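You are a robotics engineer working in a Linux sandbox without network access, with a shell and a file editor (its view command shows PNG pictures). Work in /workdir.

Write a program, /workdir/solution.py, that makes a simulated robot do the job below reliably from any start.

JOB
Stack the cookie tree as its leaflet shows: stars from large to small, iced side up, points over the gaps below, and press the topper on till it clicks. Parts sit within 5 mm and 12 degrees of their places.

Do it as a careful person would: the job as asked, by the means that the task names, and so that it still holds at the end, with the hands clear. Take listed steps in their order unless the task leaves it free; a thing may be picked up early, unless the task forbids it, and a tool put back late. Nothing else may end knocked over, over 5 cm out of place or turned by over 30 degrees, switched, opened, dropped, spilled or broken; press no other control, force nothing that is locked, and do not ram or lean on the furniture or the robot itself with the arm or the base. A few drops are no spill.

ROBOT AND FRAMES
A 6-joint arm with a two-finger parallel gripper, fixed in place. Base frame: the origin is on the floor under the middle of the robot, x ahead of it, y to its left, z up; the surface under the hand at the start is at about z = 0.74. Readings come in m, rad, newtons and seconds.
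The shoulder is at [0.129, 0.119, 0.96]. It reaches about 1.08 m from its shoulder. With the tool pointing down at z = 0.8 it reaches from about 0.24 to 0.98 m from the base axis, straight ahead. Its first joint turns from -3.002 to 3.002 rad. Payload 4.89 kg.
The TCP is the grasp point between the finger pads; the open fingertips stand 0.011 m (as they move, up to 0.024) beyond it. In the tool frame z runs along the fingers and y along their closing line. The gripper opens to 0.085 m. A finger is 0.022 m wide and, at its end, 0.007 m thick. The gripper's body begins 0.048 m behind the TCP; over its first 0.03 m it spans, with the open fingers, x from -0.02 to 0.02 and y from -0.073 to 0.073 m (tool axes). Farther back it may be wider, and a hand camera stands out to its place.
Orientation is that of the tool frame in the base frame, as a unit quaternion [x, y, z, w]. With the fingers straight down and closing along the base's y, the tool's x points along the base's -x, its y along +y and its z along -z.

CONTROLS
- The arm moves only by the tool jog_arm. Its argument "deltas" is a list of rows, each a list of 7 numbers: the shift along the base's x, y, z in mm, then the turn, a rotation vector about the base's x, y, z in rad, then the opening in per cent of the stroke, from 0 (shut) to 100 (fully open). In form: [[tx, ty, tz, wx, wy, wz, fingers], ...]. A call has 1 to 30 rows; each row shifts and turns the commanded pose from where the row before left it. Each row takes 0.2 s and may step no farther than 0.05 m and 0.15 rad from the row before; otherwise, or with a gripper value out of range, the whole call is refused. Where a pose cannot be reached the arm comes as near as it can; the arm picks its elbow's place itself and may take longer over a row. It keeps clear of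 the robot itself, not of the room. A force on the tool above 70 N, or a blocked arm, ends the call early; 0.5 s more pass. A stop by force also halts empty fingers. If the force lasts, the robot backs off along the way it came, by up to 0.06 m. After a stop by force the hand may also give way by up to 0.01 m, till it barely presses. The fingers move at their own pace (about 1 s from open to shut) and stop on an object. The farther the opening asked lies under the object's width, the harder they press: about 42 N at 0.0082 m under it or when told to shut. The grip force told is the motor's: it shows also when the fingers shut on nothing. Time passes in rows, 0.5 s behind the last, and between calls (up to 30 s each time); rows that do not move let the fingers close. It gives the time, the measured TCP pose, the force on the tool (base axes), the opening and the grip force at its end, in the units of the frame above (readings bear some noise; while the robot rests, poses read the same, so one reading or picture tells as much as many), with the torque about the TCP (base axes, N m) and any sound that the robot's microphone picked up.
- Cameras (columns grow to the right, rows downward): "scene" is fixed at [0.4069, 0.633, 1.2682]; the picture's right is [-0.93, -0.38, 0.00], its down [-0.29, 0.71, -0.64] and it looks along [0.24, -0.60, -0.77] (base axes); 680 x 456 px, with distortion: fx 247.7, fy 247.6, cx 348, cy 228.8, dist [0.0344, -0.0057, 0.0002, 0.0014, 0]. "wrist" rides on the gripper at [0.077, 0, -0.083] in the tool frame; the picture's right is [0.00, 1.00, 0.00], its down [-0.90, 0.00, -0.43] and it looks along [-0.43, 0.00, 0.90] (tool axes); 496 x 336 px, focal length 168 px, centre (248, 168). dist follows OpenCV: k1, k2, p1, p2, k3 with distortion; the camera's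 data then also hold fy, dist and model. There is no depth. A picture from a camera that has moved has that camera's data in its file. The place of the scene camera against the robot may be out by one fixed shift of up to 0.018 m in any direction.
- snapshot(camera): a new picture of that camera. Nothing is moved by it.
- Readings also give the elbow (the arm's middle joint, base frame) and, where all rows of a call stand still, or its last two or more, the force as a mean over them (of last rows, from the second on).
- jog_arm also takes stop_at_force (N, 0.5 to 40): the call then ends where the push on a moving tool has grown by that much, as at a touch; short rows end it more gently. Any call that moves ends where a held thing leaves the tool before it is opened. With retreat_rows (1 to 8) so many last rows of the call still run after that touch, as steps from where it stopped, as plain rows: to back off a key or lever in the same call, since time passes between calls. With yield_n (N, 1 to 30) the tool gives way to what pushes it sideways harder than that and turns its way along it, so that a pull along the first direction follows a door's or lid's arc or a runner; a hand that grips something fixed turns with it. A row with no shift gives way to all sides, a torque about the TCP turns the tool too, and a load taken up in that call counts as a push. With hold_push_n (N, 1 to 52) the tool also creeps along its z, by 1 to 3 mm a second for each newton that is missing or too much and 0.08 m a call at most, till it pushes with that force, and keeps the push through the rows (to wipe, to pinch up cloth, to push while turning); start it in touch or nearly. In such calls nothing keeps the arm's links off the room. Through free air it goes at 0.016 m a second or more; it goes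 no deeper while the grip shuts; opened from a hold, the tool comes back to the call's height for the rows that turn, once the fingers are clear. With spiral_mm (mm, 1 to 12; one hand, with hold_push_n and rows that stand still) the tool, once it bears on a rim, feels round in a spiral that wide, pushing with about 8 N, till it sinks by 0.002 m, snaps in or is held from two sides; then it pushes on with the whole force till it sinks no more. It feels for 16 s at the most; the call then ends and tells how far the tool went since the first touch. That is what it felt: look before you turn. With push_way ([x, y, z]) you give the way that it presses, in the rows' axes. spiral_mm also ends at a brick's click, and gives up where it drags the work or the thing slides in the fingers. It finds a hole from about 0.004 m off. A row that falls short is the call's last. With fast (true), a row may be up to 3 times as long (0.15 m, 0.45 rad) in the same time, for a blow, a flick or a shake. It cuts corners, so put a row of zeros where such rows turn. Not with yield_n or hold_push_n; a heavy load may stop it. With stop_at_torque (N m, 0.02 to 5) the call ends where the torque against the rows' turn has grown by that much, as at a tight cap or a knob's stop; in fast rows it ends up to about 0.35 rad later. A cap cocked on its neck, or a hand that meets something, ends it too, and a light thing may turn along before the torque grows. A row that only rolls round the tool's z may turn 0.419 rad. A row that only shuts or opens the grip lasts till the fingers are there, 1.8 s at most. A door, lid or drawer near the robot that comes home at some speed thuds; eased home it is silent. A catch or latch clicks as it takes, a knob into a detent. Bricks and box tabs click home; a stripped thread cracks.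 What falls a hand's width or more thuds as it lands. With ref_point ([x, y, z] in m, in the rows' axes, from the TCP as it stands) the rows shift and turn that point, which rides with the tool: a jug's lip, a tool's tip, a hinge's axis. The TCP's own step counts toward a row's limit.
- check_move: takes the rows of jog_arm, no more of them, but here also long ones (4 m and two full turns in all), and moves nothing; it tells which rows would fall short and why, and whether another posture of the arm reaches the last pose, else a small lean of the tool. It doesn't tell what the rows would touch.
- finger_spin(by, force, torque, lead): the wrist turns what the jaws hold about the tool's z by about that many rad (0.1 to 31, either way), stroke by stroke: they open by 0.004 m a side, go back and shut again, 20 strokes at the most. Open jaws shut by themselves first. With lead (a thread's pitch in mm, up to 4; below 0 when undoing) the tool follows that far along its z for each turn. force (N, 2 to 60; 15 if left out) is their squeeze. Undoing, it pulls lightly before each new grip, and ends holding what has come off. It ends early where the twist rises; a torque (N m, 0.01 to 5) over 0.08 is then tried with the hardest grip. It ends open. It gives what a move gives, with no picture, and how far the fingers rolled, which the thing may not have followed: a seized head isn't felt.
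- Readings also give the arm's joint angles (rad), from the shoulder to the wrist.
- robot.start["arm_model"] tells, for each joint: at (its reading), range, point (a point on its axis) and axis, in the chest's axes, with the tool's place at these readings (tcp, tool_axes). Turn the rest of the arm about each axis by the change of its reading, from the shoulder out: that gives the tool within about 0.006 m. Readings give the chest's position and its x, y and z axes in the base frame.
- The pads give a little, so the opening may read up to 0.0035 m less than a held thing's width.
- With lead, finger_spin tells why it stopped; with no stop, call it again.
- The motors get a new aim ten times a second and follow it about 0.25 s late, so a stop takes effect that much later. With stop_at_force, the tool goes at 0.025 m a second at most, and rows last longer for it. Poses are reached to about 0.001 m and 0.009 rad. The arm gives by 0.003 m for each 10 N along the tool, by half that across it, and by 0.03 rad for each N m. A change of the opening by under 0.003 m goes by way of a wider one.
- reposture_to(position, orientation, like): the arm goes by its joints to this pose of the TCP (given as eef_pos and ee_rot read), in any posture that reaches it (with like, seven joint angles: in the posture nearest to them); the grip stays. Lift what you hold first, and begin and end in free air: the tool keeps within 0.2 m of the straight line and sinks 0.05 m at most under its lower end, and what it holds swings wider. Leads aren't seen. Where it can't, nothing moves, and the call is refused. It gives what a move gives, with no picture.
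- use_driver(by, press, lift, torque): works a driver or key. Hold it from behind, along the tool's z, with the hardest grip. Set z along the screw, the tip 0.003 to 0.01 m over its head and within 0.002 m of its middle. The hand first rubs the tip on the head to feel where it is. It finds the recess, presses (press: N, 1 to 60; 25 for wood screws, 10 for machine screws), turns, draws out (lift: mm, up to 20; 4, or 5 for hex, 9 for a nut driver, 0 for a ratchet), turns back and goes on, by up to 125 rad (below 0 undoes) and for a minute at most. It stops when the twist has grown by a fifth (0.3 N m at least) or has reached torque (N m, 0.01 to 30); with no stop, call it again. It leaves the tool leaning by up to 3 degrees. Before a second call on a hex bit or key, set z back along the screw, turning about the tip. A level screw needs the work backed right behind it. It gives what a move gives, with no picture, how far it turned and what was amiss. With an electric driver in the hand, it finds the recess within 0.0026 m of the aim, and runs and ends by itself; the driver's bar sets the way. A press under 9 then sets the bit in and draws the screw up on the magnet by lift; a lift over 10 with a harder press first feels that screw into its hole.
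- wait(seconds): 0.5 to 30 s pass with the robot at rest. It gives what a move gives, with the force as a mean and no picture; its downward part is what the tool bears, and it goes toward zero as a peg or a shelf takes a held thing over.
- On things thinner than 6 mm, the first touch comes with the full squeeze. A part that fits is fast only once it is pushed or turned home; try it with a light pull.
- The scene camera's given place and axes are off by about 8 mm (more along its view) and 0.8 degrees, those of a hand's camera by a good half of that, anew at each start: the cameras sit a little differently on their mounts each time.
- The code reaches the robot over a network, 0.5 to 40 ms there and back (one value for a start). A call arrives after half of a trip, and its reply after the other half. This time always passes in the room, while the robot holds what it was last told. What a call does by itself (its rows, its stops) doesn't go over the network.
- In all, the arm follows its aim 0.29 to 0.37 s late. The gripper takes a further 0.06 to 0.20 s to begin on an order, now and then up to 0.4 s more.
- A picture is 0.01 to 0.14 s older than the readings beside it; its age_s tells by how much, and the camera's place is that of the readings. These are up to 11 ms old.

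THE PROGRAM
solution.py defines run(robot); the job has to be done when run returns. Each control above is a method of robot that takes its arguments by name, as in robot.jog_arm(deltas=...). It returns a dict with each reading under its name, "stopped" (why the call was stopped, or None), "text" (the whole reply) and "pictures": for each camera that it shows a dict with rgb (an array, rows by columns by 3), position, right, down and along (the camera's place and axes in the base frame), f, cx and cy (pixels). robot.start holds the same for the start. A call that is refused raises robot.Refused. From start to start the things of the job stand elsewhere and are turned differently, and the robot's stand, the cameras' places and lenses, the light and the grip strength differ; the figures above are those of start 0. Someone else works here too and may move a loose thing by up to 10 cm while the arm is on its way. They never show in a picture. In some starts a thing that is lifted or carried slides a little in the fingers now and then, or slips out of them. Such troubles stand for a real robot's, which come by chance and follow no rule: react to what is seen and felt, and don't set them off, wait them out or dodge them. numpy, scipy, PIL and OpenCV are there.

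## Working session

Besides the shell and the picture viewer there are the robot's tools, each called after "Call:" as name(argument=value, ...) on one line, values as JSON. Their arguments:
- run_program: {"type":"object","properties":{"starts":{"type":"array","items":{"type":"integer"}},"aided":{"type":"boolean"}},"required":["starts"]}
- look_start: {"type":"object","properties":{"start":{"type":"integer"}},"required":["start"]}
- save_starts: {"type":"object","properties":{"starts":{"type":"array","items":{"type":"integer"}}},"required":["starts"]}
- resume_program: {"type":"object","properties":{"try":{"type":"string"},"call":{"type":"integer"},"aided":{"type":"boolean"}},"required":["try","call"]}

Start 0 reads:
time_s: 0.0
eef_pos: [0.4479, -0.0695, 1.0244]
ee_rot: [0.0, 1.0, 0.0, 0.0]
contact_force: [-0.6, 0.2, 0.5]
ft_torque: [0.0, 0.0, -0.01]
width: 0.0854
finger_force: 0.0
joint angles: [-0.525, -0.255, 0.0, 2.096, 1.841, 1.571, -0.525]
elbow: [-0.0266, 0.0608, 1.3701]
chest position: [0.0002, 0.0, 0.9601]
chest axes: [[1.0, 0.0, 0.0], [0.0, 1.0, 0.0], [0.0, 0.0, 1.0]]
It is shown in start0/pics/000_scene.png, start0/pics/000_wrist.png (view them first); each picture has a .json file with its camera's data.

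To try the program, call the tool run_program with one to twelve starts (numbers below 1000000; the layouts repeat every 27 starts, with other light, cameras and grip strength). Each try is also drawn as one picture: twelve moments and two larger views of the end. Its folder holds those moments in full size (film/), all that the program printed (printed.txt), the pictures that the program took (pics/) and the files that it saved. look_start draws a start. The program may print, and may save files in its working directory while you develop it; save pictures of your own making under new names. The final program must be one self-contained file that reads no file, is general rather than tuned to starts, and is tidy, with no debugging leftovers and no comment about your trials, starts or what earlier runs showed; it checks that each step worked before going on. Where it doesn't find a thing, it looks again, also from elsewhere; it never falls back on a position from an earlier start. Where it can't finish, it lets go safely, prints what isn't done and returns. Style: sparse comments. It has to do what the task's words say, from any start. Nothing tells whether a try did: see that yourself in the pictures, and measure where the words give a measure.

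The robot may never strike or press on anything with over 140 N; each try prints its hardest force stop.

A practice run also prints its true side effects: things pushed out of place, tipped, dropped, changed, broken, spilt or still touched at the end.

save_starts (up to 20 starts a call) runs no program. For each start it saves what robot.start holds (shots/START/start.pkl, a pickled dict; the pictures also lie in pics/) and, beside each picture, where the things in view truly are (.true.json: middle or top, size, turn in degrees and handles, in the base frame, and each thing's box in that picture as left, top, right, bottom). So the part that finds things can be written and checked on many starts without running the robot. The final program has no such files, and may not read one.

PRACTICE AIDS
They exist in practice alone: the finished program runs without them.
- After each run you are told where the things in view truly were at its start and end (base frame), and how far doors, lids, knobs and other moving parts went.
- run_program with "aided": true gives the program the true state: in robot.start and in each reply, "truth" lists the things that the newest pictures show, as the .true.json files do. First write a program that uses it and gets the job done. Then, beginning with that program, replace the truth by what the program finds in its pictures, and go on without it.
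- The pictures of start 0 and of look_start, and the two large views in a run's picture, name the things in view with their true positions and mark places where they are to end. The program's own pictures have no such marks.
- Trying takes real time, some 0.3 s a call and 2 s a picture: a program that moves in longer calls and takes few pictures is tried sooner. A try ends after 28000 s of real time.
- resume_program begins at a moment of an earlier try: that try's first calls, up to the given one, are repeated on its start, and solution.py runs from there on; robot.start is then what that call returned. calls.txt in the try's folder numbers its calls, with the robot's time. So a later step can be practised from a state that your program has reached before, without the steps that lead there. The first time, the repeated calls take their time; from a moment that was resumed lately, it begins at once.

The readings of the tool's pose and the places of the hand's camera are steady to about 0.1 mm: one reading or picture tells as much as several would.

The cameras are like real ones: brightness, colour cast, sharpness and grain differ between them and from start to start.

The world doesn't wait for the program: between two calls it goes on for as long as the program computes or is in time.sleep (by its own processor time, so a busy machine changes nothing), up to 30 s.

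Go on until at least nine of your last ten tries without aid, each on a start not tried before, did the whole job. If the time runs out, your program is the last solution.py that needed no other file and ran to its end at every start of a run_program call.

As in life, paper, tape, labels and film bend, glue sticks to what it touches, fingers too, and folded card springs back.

```bash
cd /workdir; ls -laR . | head -50; cat start0/pics/*.json; nproc; python3 -c "import cv2, scipy, numpy; print(cv2.__version__, scipy.__version__, numpy.__version__)"
```

```text
.:
total 16
drwxr-xr-x  4 agent agent 4096 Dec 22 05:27 .
drwxr-xr-x 22 root  root  4096 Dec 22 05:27 ..
drwxr-xr-x  2 agent agent 4096 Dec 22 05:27 pics
drwxr-xr-x  3 agent agent 4096 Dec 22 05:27 start0

./pics:
total 8
drwxr-xr-x 2 agent agent 4096 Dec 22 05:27 .
drwxr-xr-x 4 agent agent 4096 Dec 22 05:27 ..

./start0:
total 12
drwxr-xr-x 3 agent agent 4096 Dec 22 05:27 .
drwxr-xr-x 4 agent agent 4096 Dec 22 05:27 ..
drwxr-xr-x 2 agent agent 4096 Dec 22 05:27 pics

./start0/pics:
total 668
drwxr-xr-x 2 agent agent   4096 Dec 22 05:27 .
drwxr-xr-x 3 agent agent   4096 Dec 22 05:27 ..
-rw-r--r-- 1 agent agent    276 Jan  1  1970 000_scene.json
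-rw-r--r-- 1 agent agent 440441 Jan  1  1970 000_scene.png
-rw-r--r-- 1 agent agent    193 Jan  1  1970 000_wrist.json
-rw-r--r-- 1 agent agent 223756 Jan  1  1970 000_wrist.png
{"position": [0.4069, 0.633, 1.2682], "right": [-0.9258, -0.3781, 0.0], "down": [-0.2893, 0.7085, -0.6437], "along": [0.2433, -0.5959, -0.7653], "f": 247.7, "cx": 348.0, "cy": 228.8, "fy": 247.6, "dist": [0.0344, -0.0057, 0.0002, 0.0014, 0], "model": "radial", "age_s": 0.097}{"position": [0.3708, -0.0703, 1.1077], "right": [0.0001, 1.0, -0.0003], "down": [0.9026, 0.0, 0.4305], "along": [0.4305, -0.0003, -0.9026], "f": 168.3, "cx": 248.0, "cy": 168.0, "age_s": 0.04}2
4.12.0 1.16.1 2.3.5
```

View /workdir/start0/pics/000_scene.png

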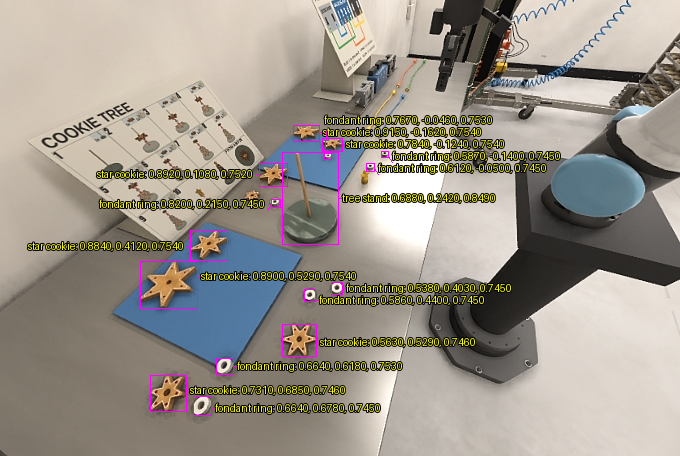

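View /workdir/start0/pics/000_wrist.png

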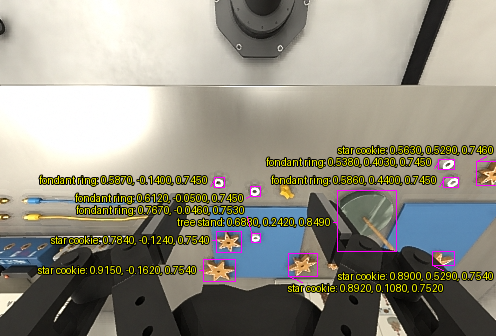

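Call:
save_starts(starts=[0,1,2,3,4,5,6,7,8,9,10,11,12,13,14,15,16,17,18,19])

```text
shots/0: start.pkl, pics/000_scene.true.json, pics/000_wrist.true.json
shots/1: start.pkl, pics/000_scene.true.json, pics/000_wrist.true.json
shots/2: start.pkl, pics/000_scene.true.json, pics/000_wrist.true.json
shots/3: start.pkl, pics/000_scene.true.json, pics/000_wrist.true.json
shots/4: start.pkl, pics/000_scene.true.json, pics/000_wrist.true.json
shots/5: start.pkl, pics/000_scene.true.json, pics/000_wrist.true.json
shots/6: start.pkl, pics/000_scene.true.json, pics/000_wrist.true.json
shots/7: start.pkl, pics/000_scene.true.json, pics/000_wrist.true.json
shots/8: start.pkl, pics/000_scene.true.json, pics/000_wrist.true.json
shots/9: start.pkl, pics/000_scene.true.json, pics/000_wrist.true.json
shots/10: start.pkl, pics/000_scene.true.json, pics/000_wrist.true.json
shots/11: start.pkl, pics/000_scene.true.json, pics/000_wrist.true.json
shots/12: start.pkl, pics/000_scene.true.json, pics/000_wrist.true.json
shots/13: start.pkl, pics/000_scene.true.json, pics/000_wrist.true.json
shots/14: start.pkl, pics/000_scene.true.json, pics/000_wrist.true.json
shots/15: start.pkl, pics/000_scene.true.json, pics/000_wrist.true.json
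shots/16: start.pkl, pics/000_scene.true.json, pics/000_wrist.true.json
shots/17: start.pkl, pics/000_scene.true.json, pics/000_wrist.true.json
shots/18: start.pkl, pics/000_scene.true.json, pics/000_wrist.true.json
shots/19: start.pkl, pics/000_scene.true.json, pics/000_wrist.true.json
```

```bash
cd /workdir; ls -R shots/0 ; cat shots/0/pics/*scene*.true.json; python3 -c "
import pickle
d=pickle.load(open('shots/0/start.pkl','rb'))
for k,v in d.items():
    if k!='pictures': print(k,v)
for c,p in d['pictures'].items():
    print(c,{k:(v if k!='rgb' else v.shape) for k,v in p.items()})
"
```

```text
shots/0:
pics
start.pkl

shots/0/pics:
000_scene.json
000_scene.png
000_scene.true.json
000_wrist.json
000_wrist.png
000_wrist.true.json
{"time_s": 0.0, "things": [{"name": "tree stand", "centre": [0.688, 0.242, 0.849], "size": [0.15, 0.15, 0.219], "yaw": 73.0, "tilt": 0, "foot_top_z": [0.74, 0.959], "box": [282, 152, 338, 244]}, {"name": "fondant ring", "centre": [0.538, 0.403, 0.745], "size": [0.024, 0.024, 0.011], "yaw": -68.0, "tilt": 0, "foot_top_z": [0.74, 0.751], "box": [331, 282, 342, 294]}, {"name": "star cookie", "centre": [0.89, 0.529, 0.754], "size": [0.114, 0.101, 0.012], "yaw": -176.0, "tilt": 0, "foot_top_z": [0.748, 0.76], "box": [140, 261, 197, 308]}, {"name": "fondant ring", "centre": [0.82, 0.215, 0.745], "size": [0.024, 0.024, 0.011], "yaw": -80.0, "tilt": 0, "foot_top_z": [0.74, 0.751], "box": [271, 199, 280, 207]}, {"name": "star cookie", "centre": [0.915, -0.162, 0.754], "size": [0.104, 0.092, 0.012], "yaw": -141.0, "tilt": 0, "foot_top_z": [0.748, 0.76], "box": [293, 125, 319, 141]}, {"name": "fondant ring", "centre": [0.664, 0.678, 0.745], "size": [0.024, 0.024, 0.011], "yaw": -15.0, "tilt": 0, "foot_top_z": [0.74, 0.751], "box": [193, 396, 211, 415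]}, {"name": "star cookie", "centre": [0.892, 0.108, 0.752], "size": [0.094, 0.083, 0.012], "yaw": -18.0, "tilt": 8, "foot_top_z": [0.739, 0.766], "box": [259, 163, 287, 186]}, {"name": "fondant ring", "centre": [0.664, 0.618, 0.753], "size": [0.024, 0.024, 0.011], "yaw": 112.0, "tilt": 0, "foot_top_z": [0.748, 0.759], "box": [216, 358, 233, 374]}, {"name": "star cookie", "centre": [0.884, 0.412, 0.754], "size": [0.084, 0.075, 0.012], "yaw": -14.0, "tilt": 0, "foot_top_z": [0.748, 0.76], "box": [190, 230, 227, 260]}, {"name": "fondant ring", "centre": [0.586, 0.44, 0.745], "size": [0.024, 0.024, 0.011], "yaw": 71.0, "tilt": 0, "foot_top_z": [0.74, 0.751], "box": [304, 289, 315, 301]}, {"name": "star cookie", "centre": [0.784, -0.124, 0.754], "size": [0.074, 0.066, 0.012], "yaw": 8.0, "tilt": 0, "foot_top_z": [0.748, 0.76], "box": [322, 138, 342, 151]}, {"name": "fondant ring", "centre": [0.767, -0.046, 0.753], "size": [0.024, 0.024, 0.011], "yaw": 57.0, "tilt": 0, "foot_top_z": [0.748, 0.759], "box": [324, 153, 331, 159]}, {"name": "star cookie", "centre": [0.563, 0.529, 0.746], "size": [0.064, 0.057, 0.012], "yaw": 22.0, "tilt": 0, "foot_top_z": [0.74, 0.752], "box": [282, 324, 316, 356]}, {"name": "fondant ring", "centre": [0.612, -0.05, 0.745], "size": [0.024, 0.024, 0.011], "yaw": 66.0, "tilt": 0, "foot_top_z": [0.74, 0.751], "box": [366, 163, 374, 171]}, {"name": "star cookie", "centre": [0.731, 0.685, 0.746], "size": [0.054, 0.049, 0.012], "yaw": 17.0, "tilt": 0, "foot_top_z": [0.74, 0.752], "box": [150, 375, 186, 411]}, {"name": "fondant ring", "centre": [0.587, -0.14, 0.745], "size": [0.024, 0.024, 0.011], "yaw": 144.0, "tilt": 0, "foot_top_z": [0.74, 0.751], "box": [381, 151, 388, 157]}]}stopped None
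text time_s: 0.0
eef_pos: [0.4479, -0.0695, 1.0244]
ee_rot: [0.0, 1.0, 0.0, 0.0]
contact_force: [-0.6, 0.2, 0.5]
ft_torque: [0.0, 0.0, -0.01]
width: 0.0854
finger_force: 0.0
joint angles: [-0.525, -0.255, 0.0, 2.096, 1.841, 1.571, -0.525]
elbow: [-0.0266, 0.0608, 1.3701]
chest position: [0.0002, 0.0, 0.9601]
chest axes: [[1.0, 0.0, 0.0], [0.0, 1.0, 0.0], [0.0, 0.0, 1.0]]
time_s 0.0
eef_pos [0.4479, -0.0695, 1.0244]
ee_rot [0.0, 1.0, 0.0, 0.0]
contact_force [-0.6, 0.2, 0.5]
ft_torque [0.0, 0.0, -0.01]
width 0.0854
finger_force 0.0
joint angles [-0.525, -0.255, 0.0, 2.096, 1.841, 1.571, -0.525]
elbow [-0.0266, 0.0608, 1.3701]
chest position [0.0002, 0.0, 0.9601]
chest axes [[1.0, 0.0, 0.0], [0.0, 1.0, 0.0], [0.0, 0.0, 1.0]]
arm_model {'at': [-0.52465, -0.25482, 0.0, 2.09631, 1.84167, 1.5708, -0.52447], 'range': [[-2.96706, 2.96706], [-1.65806, 1.95477], [0.0, 0.0], [0.03491, 2.86234], [-1.15192, 4.76475], [-2.96706, 2.96706], [-3.05433, 3.05433]], 'point': [[0.06, 0.0, 0.0], [0.1291, 0.1194, 0.0], [0.1291, 0.1194, 0.0], [-0.0292, 0.0597, 0.4113], [0.2977, -0.1295, 0.3064], [0.3613, -0.0196, 0.3064], [0.4479, -0.0696, 0.2064]], 'axis': [[0.0, 0.0, 1.0], [0.5009, 0.8655, 0.0], [0.0, 0.0, 0.0], [0.5009, 0.8655, 0.0], [-0.5009, -0.8655, 0.0], [-0.8655, 0.5009, 0.0], [0.0, 0.0, -1.0]], 'slides': [False, False, False, False, False, False, False], 'tcp': [0.4479, -0.0696, 0.0644], 'tool_axes': [[-1.0, 0.0, 0.0], [0.0, 1.0, 0.0], [0.0, 0.0, -1.0]]}
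scene {'position': array([0.4069, 0.633 , 1.2682]), 'right': array([-0.9258, -0.3781,  0.    ]), 'down': array([-0.2893,  0.7085, -0.6437]), 'along': array([ 0.2433, -0.5959, -0.7653]), 'f': 247.7, 'cx': 348.0, 'cy': 228.8, 'fy': 247.6, 'dist': array([ 0.0344, -0.0057,  0.0002,  0.0014,  0.    ]), 'model': 'radial', 'age_s': 0.097, 'rgb': (456, 680, 3)}
wrist {'position': array([ 0.3708, -0.0703,  1.1077]), 'right': array([ 1.e-04,  1.e+00, -3.e-04]), 'down': array([0.9026, 0.    , 0.4305]), 'along': array([ 4.305e-01, -3.000e-04, -9.026e-01]), 'f': 168.3, 'cx': 248.0, 'cy': 168.0, 'age_s': 0.04, 'rgb': (336, 496, 3)}
```

```bash
cd /workdir; python3 -c "
import pickle,cv2,numpy as np
ims=[]
for s in range(20):
    d=pickle.load(open(f'shots/{s}/start.pkl','rb'))
    ims.append(d['pictures']['scene']['rgb'][:,:,::-1])
    print(s,d['eef_pos'],d['ee_rot'],d['pictures']['scene']['position'],d['pictures']['scene']['rgb'].shape,d['pictures']['scene']['f'],d['pictures']['wrist']['f'],d['pictures']['wrist']['rgb'].shape,d['chest position'])
for k in range(0,20,4):
    cv2.imwrite(f'pics/sheet{k}.png',np.vstack([np.hstack(ims[k:k+2]),np.hstack(ims[k+2:k+4])]))
cv2.imwrite('pics/leaf.png',cv2.resize(ims[0][70:250,10:290],None,fx=5,fy=5,interpolation=cv2.INTER_CUBIC))
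"
```

```text
0 [0.4479, -0.0695, 1.0244] [0.0, 1.0, 0.0, 0.0] [0.4069 0.633  1.2682] (456, 680, 3) 247.7 168.3 (336, 496, 3) [0.0002, 0.0, 0.9601]
1 [0.4441, -0.0787, 1.0272] [0.0, 1.0, 0.0, 0.0] [0.0642 0.4852 1.2702] (456, 680, 3) 279.4 168.3 (336, 496, 3) [-0.0, -0.0001, 0.96]
2 [0.4297, 0.2147, 1.0819] [0.0, 1.0, 0.0, 0.001] [ 0.2412 -0.6333  1.281 ] (456, 680, 3) 282.4 168.3 (336, 496, 3) [-0.0001, 0.0, 0.9599]
3 [0.4447, 0.2629, 1.0472] [0.0, 1.0, 0.0, 0.0] [ 0.0624 -0.6325  1.4312] (456, 680, 3) 334.2 168.3 (336, 496, 3) [0.0002, 0.0001, 0.9601]
4 [0.5403, 0.3204, 1.0207] [-0.001, 1.0, 0.0, 0.001] [ 0.0737 -0.6377  1.2801] (456, 680, 3) 257.6 168.3 (336, 496, 3) [-0.0, -0.0, 0.96]
5 [0.5439, -0.0212, 1.0124] [0.0, 1.0, 0.0, 0.0] [0.0672 0.4974 1.4275] (456, 680, 3) 286.5 168.3 (336, 496, 3) [0.0001, 0.0, 0.9598]
6 [0.4787, -0.236, 1.0579] [0.0, 1.0, -0.001, -0.001] [0.063  0.6289 1.436 ] (456, 680, 3) 258.7 168.3 (336, 496, 3) [-0.0001, -0.0, 0.9599]
7 [0.5594, -0.0359, 1.046] [0.0, 1.0, 0.0, 0.0] [0.4131 0.6374 1.2681] (456, 680, 3) 240.1 168.3 (336, 496, 3) [-0.0001, 0.0001, 0.9602]
8 [0.6165, 0.1376, 0.9849] [0.0, 1.0, 0.0, 0.0] [ 0.0681 -0.6394  1.2707] (456, 680, 3) 277.3 168.3 (336, 496, 3) [-0.0, -0.0, 0.9601]
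9 [0.5606, 0.0109, 1.018] [0.0, 1.0, 0.0, 0.0] [0.0653 0.4793 1.2778] (456, 680, 3) 313.9 168.3 (336, 496, 3) [-0.0, -0.0002, 0.9602]
10 [0.5258, 0.1937, 0.9975] [0.001, 1.0, 0.0, 0.0] [ 0.2237 -0.628   1.2723] (456, 680, 3) 332.7 168.3 (336, 496, 3) [0.0001, -0.0, 0.9598]
11 [0.3988, 0.439, 1.0315] [0.0, 1.0, 0.0, 0.0] [ 0.4105 -0.6286  1.2744] (456, 680, 3) 341.9 168.3 (336, 496, 3) [0.0001, 0.0001, 0.9598]
12 [0.5423, 0.1402, 1.0087] [0.0, 1.0, 0.001, 0.0] [ 0.2397 -0.4878  1.2735] (456, 680, 3) 262.7 168.3 (336, 496, 3) [0.0, 0.0001, 0.9599]
13 [0.583, 0.1897, 0.9926] [0.0, 1.0, 0.0, 0.0] [ 0.4171 -0.6403  1.4294] (456, 680, 3) 308.9 168.3 (336, 496, 3) [-0.0, -0.0001, 0.9602]
14 [0.5395, 0.152, 1.028] [0.0, 1.0, 0.002, 0.0] [ 0.2402 -0.635   1.4365] (456, 680, 3) 290.7 168.3 (336, 496, 3) [0.0001, -0.0001, 0.9599]
15 [0.2141, 0.3838, 1.0069] [0.0, 1.0, 0.0, 0.0] [0.3967 0.4903 1.4234] (456, 680, 3) 259.2 168.3 (336, 496, 3) [0.0001, -0.0001, 0.9601]
16 [0.3959, 0.2074, 1.0496] [0.0, 1.0, 0.0, 0.0] [ 0.0678 -0.6348  1.2739] (456, 680, 3) 285.9 168.3 (336, 496, 3) [-0.0001, -0.0001, 0.9601]
17 [0.5617, 0.2631, 1.0206] [0.001, 1.0, 0.0, 0.0] [ 0.404  -0.6254  1.2764] (456, 680, 3) 334.3 168.3 (336, 496, 3) [0.0, 0.0002, 0.9601]
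18 [0.4593, 0.2609, 1.0702] [0.0, 1.0, 0.0, 0.0] [ 0.2341 -0.482   1.2731] (456, 680, 3) 269.0 168.3 (336, 496, 3) [-0.0001, -0.0002, 0.9599]
19 [0.2918, 0.4876, 1.0083] [0.0, 1.0, 0.0, 0.0] [ 0.071  -0.6319  1.2834] (456, 680, 3) 257.7 168.3 (336, 496, 3) [0.0001, -0.0, 0.96]
```

View /workdir/pics/leaf.png

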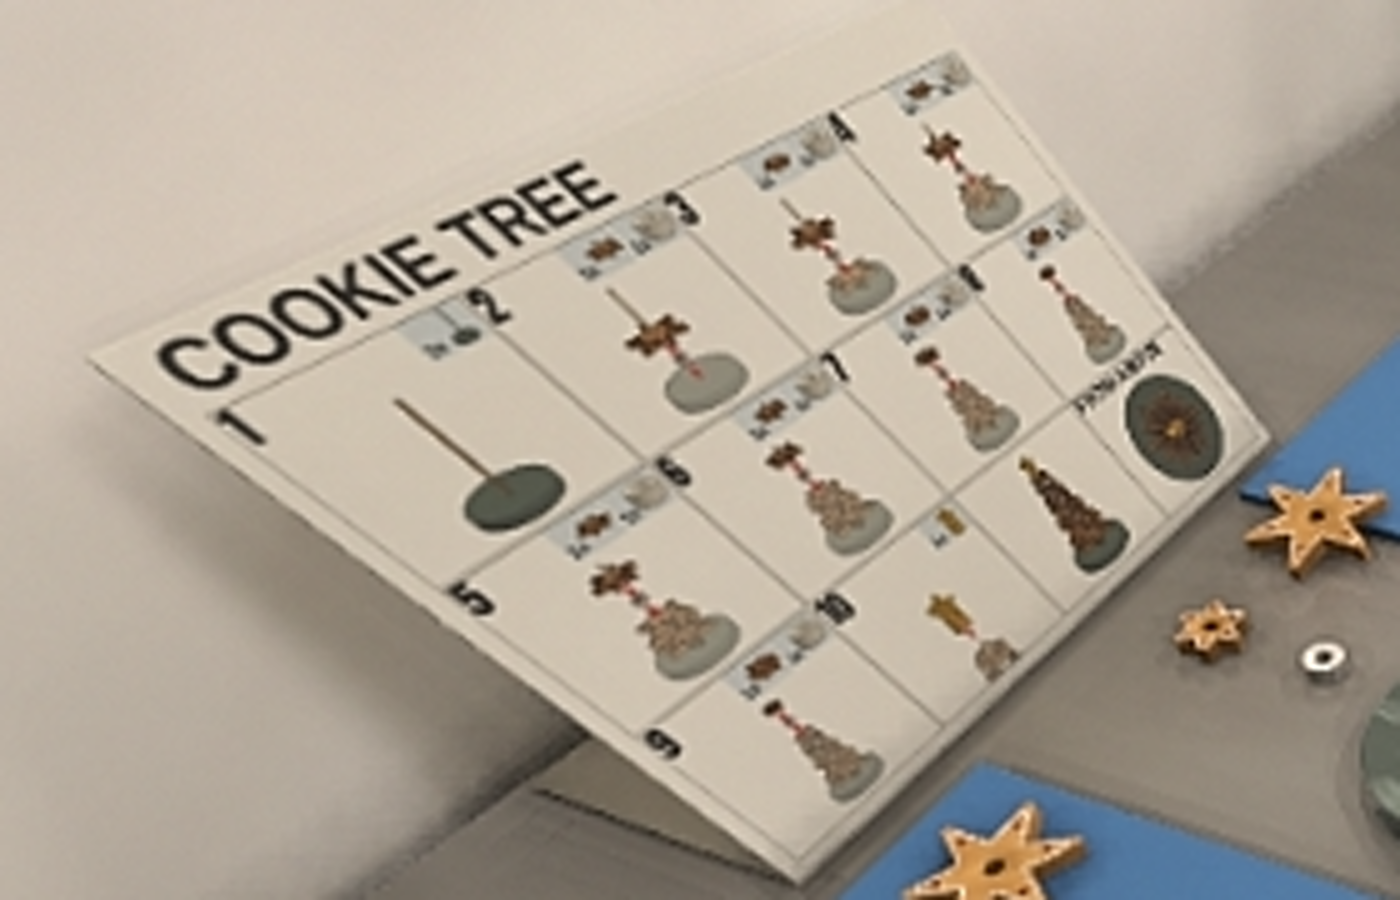

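View /workdir/pics/sheet0.png

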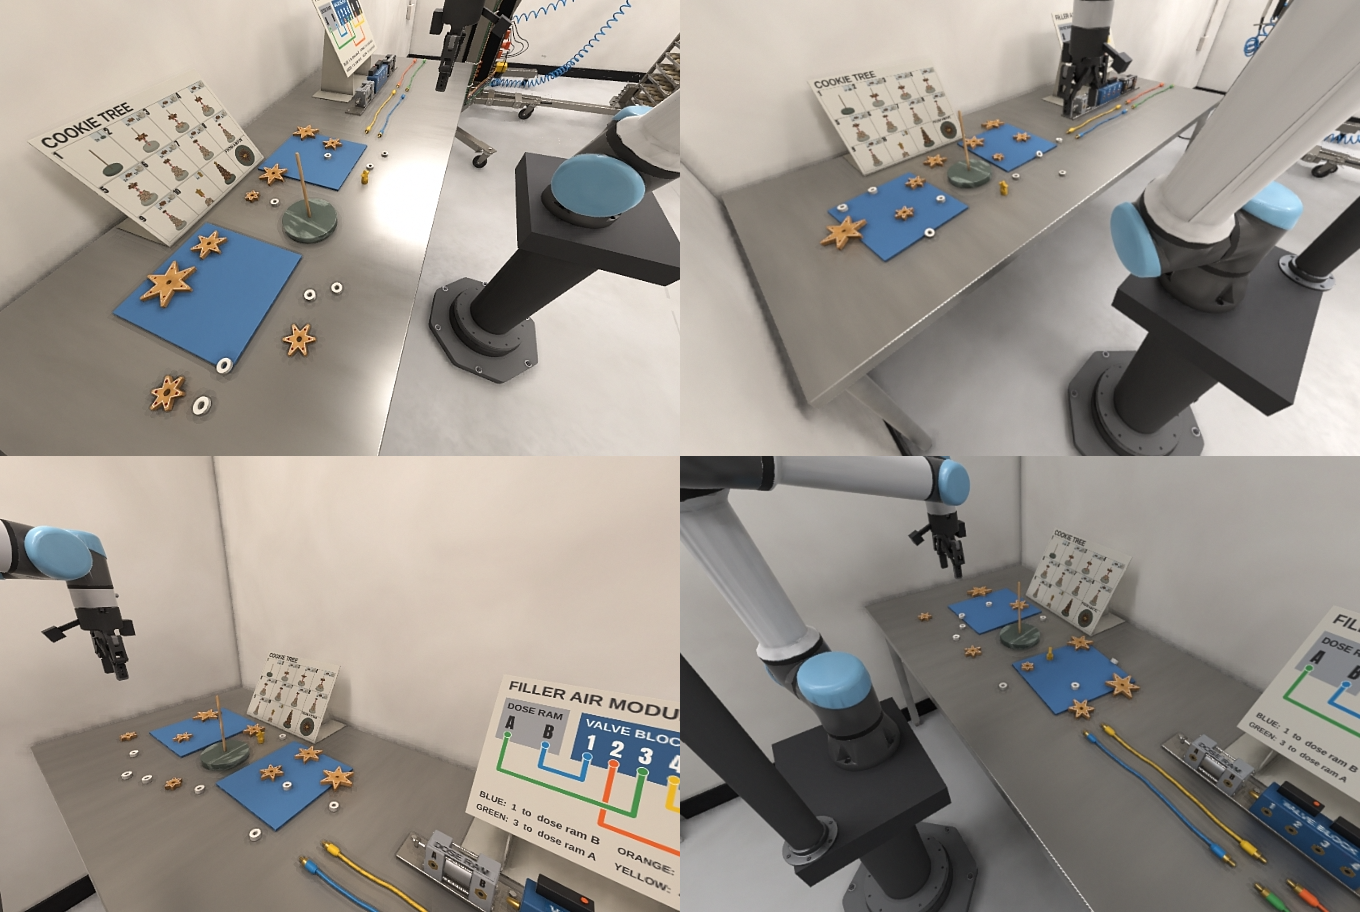

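View /workdir/pics/sheet4.png

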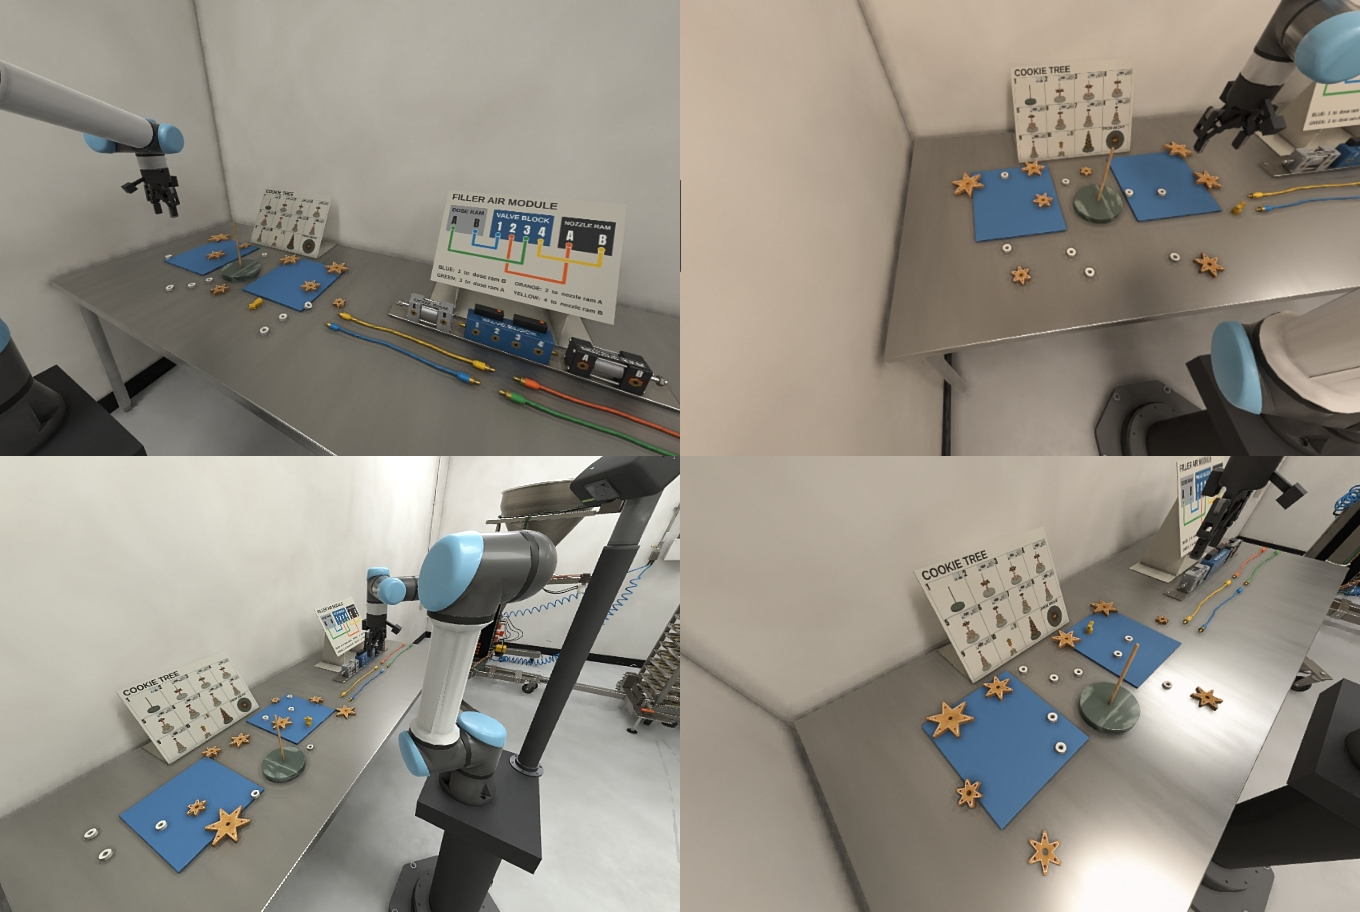

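View /workdir/pics/sheet8.png

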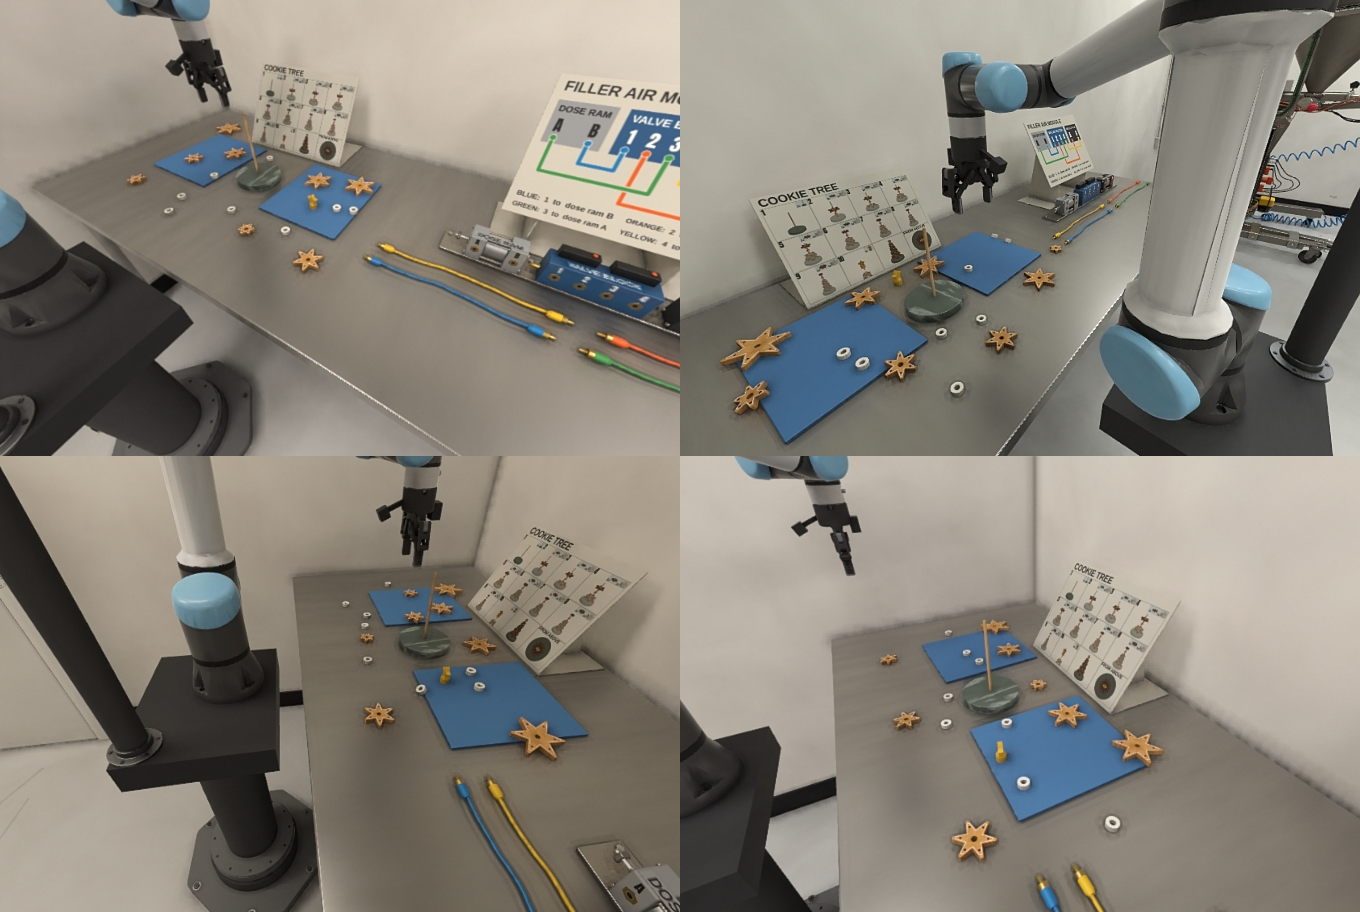

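Call:
save_starts(starts=[20,21,22,23,24,25,26,27,28,29])

```text
shots/20: start.pkl, pics/000_scene.true.json, pics/000_wrist.true.json
shots/21: start.pkl, pics/000_scene.true.json, pics/000_wrist.true.json
shots/22: start.pkl, pics/000_scene.true.json, pics/000_wrist.true.json
shots/23: start.pkl, pics/000_scene.true.json, pics/000_wrist.true.json
shots/24: start.pkl, pics/000_scene.true.json, pics/000_wrist.true.json
shots/25: start.pkl, pics/000_scene.true.json, pics/000_wrist.true.json
shots/26: start.pkl, pics/000_scene.true.json, pics/000_wrist.true.json
shots/27: start.pkl, pics/000_scene.true.json, pics/000_wrist.true.json
shots/28: start.pkl, pics/000_scene.true.json, pics/000_wrist.true.json
shots/29: start.pkl, pics/000_scene.true.json, pics/000_wrist.true.json
```

```bash
cd /workdir; python3 -c "
import json
for s in range(30):
    T={}
    for c in ('scene','wrist'):
        for t in json.load(open(f'shots/{s}/pics/000_{c}.true.json'))['things']:
            T[(t['name'],tuple(t['centre']))]=t
    st=[t for t in T.values() if t['name']=='tree stand']
    print(s,len(T),set(t['name'] for t in T.values())-{'tree stand','star cookie','fondant ring'},[ (t['centre'],t['size'],t['yaw']) for t in st], 'stars',sorted([(int(t['size'][0]*1000),t['tilt']) for t in T.values() if t['name']=='star cookie']),'rings',[t['tilt'] for t in T.values() if t['name']=='fondant ring'])
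"
```

```text
0 16 set() [([0.688, 0.242, 0.849], [0.15, 0.15, 0.219], 73.0)] stars [(54, 0), (64, 0), (74, 0), (84, 0), (94, 8), (104, 0), (114, 0)] rings [0, 0, 0, 0, 0, 0, 0, 0]
1 16 set() [([0.784, 0.033, 0.849], [0.15, 0.15, 0.219], -87.0)] stars [(54, 0), (64, 0), (74, 0), (84, 0), (94, 0), (104, 6), (114, 7)] rings [0, 0, 0, 26, 0, 0, 37, 0]
2 16 set() [([0.65, 0.19, 0.849], [0.15, 0.15, 0.219], -90.0)] stars [(54, 0), (64, 0), (74, 0), (84, 6), (94, 0), (104, 0), (114, 0)] rings [0, 0, 0, 0, 0, 0, 0, 0]
3 16 set() [([0.668, 0.244, 0.849], [0.15, 0.15, 0.219], -82.0)] stars [(54, 0), (64, 0), (74, 8), (84, 0), (94, 0), (104, 9), (114, 5)] rings [0, 0, 0, 0, 0, 0, 0, 35]
4 16 set() [([0.7, 0.19, 0.849], [0.15, 0.15, 0.219], -90.0)] stars [(54, 0), (64, 0), (74, 0), (84, 0), (94, 0), (104, 0), (114, 0)] rings [0, 0, 0, 0, 0, 0, 0, 29]
5 16 set() [([0.641, 0.181, 0.849], [0.15, 0.15, 0.219], -94.0)] stars [(54, 0), (64, 0), (74, 0), (84, 0), (94, 7), (104, 9), (114, 7)] rings [0, 0, 0, 0, 0, 0, 0, 0]
6 16 set() [([0.622, 0.184, 0.849], [0.15, 0.15, 0.219], 88.0)] stars [(54, 0), (64, 9), (74, 8), (84, 0), (94, 0), (104, 0), (114, 7)] rings [0, 0, 0, 0, 0, 0, 0, 0]
7 16 set() [([0.525, 0.245, 0.849], [0.15, 0.15, 0.219], 174.0)] stars [(54, 15), (64, 0), (74, 0), (84, 0), (94, 0), (104, 0), (114, 0)] rings [0, 0, 0, 0, 0, 0, 0, 0]
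8 16 set() [([0.633, 0.045, 0.849], [0.15, 0.15, 0.219], -92.0)] stars [(54, 0), (64, 0), (74, 0), (84, 0), (94, 0), (104, 0), (114, 0)] rings [0, 0, 0, 0, 0, 0, 0, 0]
9 16 set() [([0.65, 0.09, 0.849], [0.15, 0.15, 0.219], -90.0)] stars [(54, 15), (64, 10), (74, 0), (84, 0), (94, 10), (104, 0), (114, 0)] rings [0, 0, 0, 0, 0, 0, 28, 31]
10 16 set() [([0.591, 0.176, 0.849], [0.15, 0.15, 0.219], -90.0)] stars [(54, 0), (64, 0), (74, 0), (84, 0), (94, 0), (104, 9), (114, 0)] rings [0, 0, 0, 0, 0, 0, 0, 34]
11 16 set() [([0.65, 0.09, 0.849], [0.15, 0.15, 0.219], -90.0)] stars [(54, 0), (64, 0), (74, 0), (84, 0), (94, 0), (104, 0), (114, 0)] rings [0, 0, 0, 0, 0, 0, 0, 0]
12 16 set() [([0.743, 0.151, 0.849], [0.15, 0.15, 0.219], -93.0)] stars [(54, 0), (64, 0), (74, 0), (84, 0), (94, 0), (104, 5), (114, 7)] rings [0, 0, 0, 0, 26, 0, 30, 0]
13 16 set() [([0.635, 0.044, 0.849], [0.15, 0.15, 0.219], -95.0)] stars [(54, 0), (64, 0), (74, 0), (84, 9), (94, 0), (104, 6), (114, 8)] rings [26, 0, 0, 0, 0, 0, 0, 0]
14 16 set() [([0.682, 0.143, 0.849], [0.15, 0.15, 0.219], -176.0)] stars [(54, 0), (64, 0), (74, 0), (84, 0), (94, 0), (104, 0), (114, 0)] rings [0, 0, 0, 0, 0, 0, 0, 0]
15 16 set() [([0.584, 0.134, 0.849], [0.15, 0.15, 0.219], 0.0)] stars [(54, 0), (64, 0), (74, 10), (84, 0), (94, 0), (104, 0), (114, 6)] rings [0, 32, 0, 0, 0, 0, 0, 0]
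16 16 set() [([0.557, 0.082, 0.849], [0.15, 0.15, 0.219], -88.0)] stars [(54, 0), (64, 0), (74, 0), (84, 0), (94, 0), (104, 0), (114, 0)] rings [0, 0, 0, 0, 31, 0, 0, 0]
17 16 set() [([0.7, 0.24, 0.849], [0.15, 0.15, 0.219], -90.0)] stars [(54, 0), (64, 0), (74, 0), (84, 0), (94, 0), (104, 0), (114, 0)] rings [0, 0, 0, 0, 0, 0, 0, 0]
18 16 set() [([0.6, 0.04, 0.849], [0.15, 0.15, 0.219], -90.0)] stars [(54, 0), (64, 0), (74, 0), (84, 0), (94, 0), (104, 8), (114, 0)] rings [0, 0, 38, 0, 0, 0, 0, 0]
19 16 set() [([0.731, 0.203, 0.849], [0.15, 0.15, 0.219], -87.0)] stars [(44, 0), (54, 0), (64, 0), (74, 0), (84, 0), (94, 0), (104, 0), (114, 4)] rings [0, 0, 0, 0, 0, 29, 0]
20 16 set() [([0.569, 0.181, 0.849], [0.15, 0.15, 0.219], -93.0)] stars [(54, 0), (64, 0), (74, 8), (84, 0), (94, 0), (104, 0), (114, 9)] rings [0, 0, 0, 0, 0, 0, 0, 0]
21 16 set() [([0.68, 0.1, 0.849], [0.15, 0.15, 0.219], -86.0)] stars [(54, 0), (64, 0), (74, 0), (84, 0), (94, 0), (104, 6), (114, 5)] rings [0, 0, 0, 28, 0, 0, 0, 0]
22 16 set() [([0.681, 0.047, 0.849], [0.15, 0.15, 0.219], -84.0)] stars [(54, 0), (64, 0), (74, 0), (84, 0), (94, 5), (104, 0), (114, 0)] rings [0, 0, 31, 0, 0, 0, 0, 28]
23 16 set() [([0.7, 0.24, 0.849], [0.15, 0.15, 0.219], -90.0)] stars [(54, 0), (64, 0), (74, 0), (84, 0), (94, 6), (104, 0), (114, 8)] rings [0, 0, 0, 0, 28, 0, 0, 0]
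24 16 set() [([0.713, 0.183, 0.849], [0.15, 0.15, 0.219], -90.0)] stars [(54, 0), (64, 0), (74, 0), (84, 0), (94, 0), (104, 0), (114, 0)] rings [0, 30, 0, 0, 0, 0, 0, 0]
25 16 set() [([0.796, 0.099, 0.849], [0.15, 0.15, 0.219], -87.0)] stars [(54, 0), (64, 0), (74, 0), (84, 0), (94, 0), (104, 8), (114, 0)] rings [0, 0, 0, 0, 0, 0, 0, 0]
26 16 set() [([0.752, 0.171, 0.849], [0.15, 0.15, 0.219], -90.0)] stars [(54, 0), (64, 0), (74, 0), (84, 0), (94, 0), (104, 8), (114, 6)] rings [0, 29, 0, 0, 0, 32, 0, 0]
27 16 set() [([0.688, 0.242, 0.849], [0.15, 0.15, 0.219], 73.0)] stars [(54, 0), (64, 0), (74, 0), (84, 0), (94, 8), (104, 0), (114, 0)] rings [0, 0, 0, 0, 0, 0, 0, 0]
28 16 set() [([0.784, 0.033, 0.849], [0.15, 0.15, 0.219], -87.0)] stars [(54, 0), (64, 0), (74, 0), (84, 0), (94, 0), (104, 6), (114, 7)] rings [0, 0, 0, 26, 0, 0, 37, 0]
29 16 set() [([0.65, 0.19, 0.849], [0.15, 0.15, 0.219], -90.0)] stars [(54, 0), (64, 0), (74, 0), (84, 6), (94, 0), (104, 0), (114, 0)] rings [0, 0, 0, 0, 0, 0, 0, 0]
```

```bash
cd /workdir; python3 -c "
import pickle,cv2,numpy as np
ims=[]
for s in range(28):
    d=pickle.load(open(f'shots/{s}/start.pkl','rb'))
    ims.append(d['pictures']['scene']['rgb'][:,:,::-1])
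for k in range(0,28,4):
    cv2.imwrite(f'pics/sheet{k}.png',np.vstack([np.hstack(ims[k:k+2]),np.hstack(ims[k+2:k+4])]))
"; cat > lib0.py <<'E'
import pickle,cv2,numpy as np,json
def load(s): return pickle.load(open(f'/workdir/shots/{s}/start.pkl','rb'))
def truth(s):
    T={}
    for c in ('scene','wrist'):
        for t in json.load(open(f'/workdir/shots/{s}/pics/000_{c}.true.json'))['things']:
            T[(t['name'],tuple(t['centre']))]=t
    return list(T.values())
def proj(p,P):
    d=np.asarray(P,float)-p['position']
    z=d@p['along']; x=d@p['right']/z; y=d@p['down']/z
    if 'dist' in p:
        k1,k2,p1,p2,k3=p['dist']; r2=x*x+y*y; g=1+k1*r2+k2*r2*r2+k3*r2**3
        x,y=x*g+2*p1*x*y+p2*(r2+2*x*x), y*g+p1*(r2+2*y*y)+2*p2*x*y
    return np.stack([p['f']*x+p['cx'],p.get('fy',p['f'])*y+p['cy']],-1)
def ortho(p,x0,x1,y0,y1,z,res):
    xs=np.arange(x1,x0,-res); ys=np.arange(y1,y0,-res)
    X,Y=np.meshgrid(xs,ys,indexing='ij')
    uv=proj(p,np.stack([X,Y,np.full_like(X,z)],-1)).astype(np.float32)
    return cv2.remap(p['rgb'],uv[...,0],uv[...,1],cv2.INTER_CUBIC)
E
python3 -c "
from lib0 import *
ims=[]
for s in range(27):
    d=load(s); st=[t for t in truth(s) if t['name']=='tree stand'][0]['centre']
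    im=ortho(d['pictures']['scene'],st[0]-.35,st[0]+.4,st[1]-.55,st[1]+.55,.75,.002)[:,:,::-1].copy()
    cv2.putText(im,str(s),(10,30),0,1,(0,0,255),2); ims.append(im[:375,:550])
for k in range(3):
    cv2.imwrite(f'pics/o{k}.png',np.vstack([np.hstack(ims[k*9+j*3:k*9+j*3+3]) for j in range(3)]))
"
```

```text
(no output)
```

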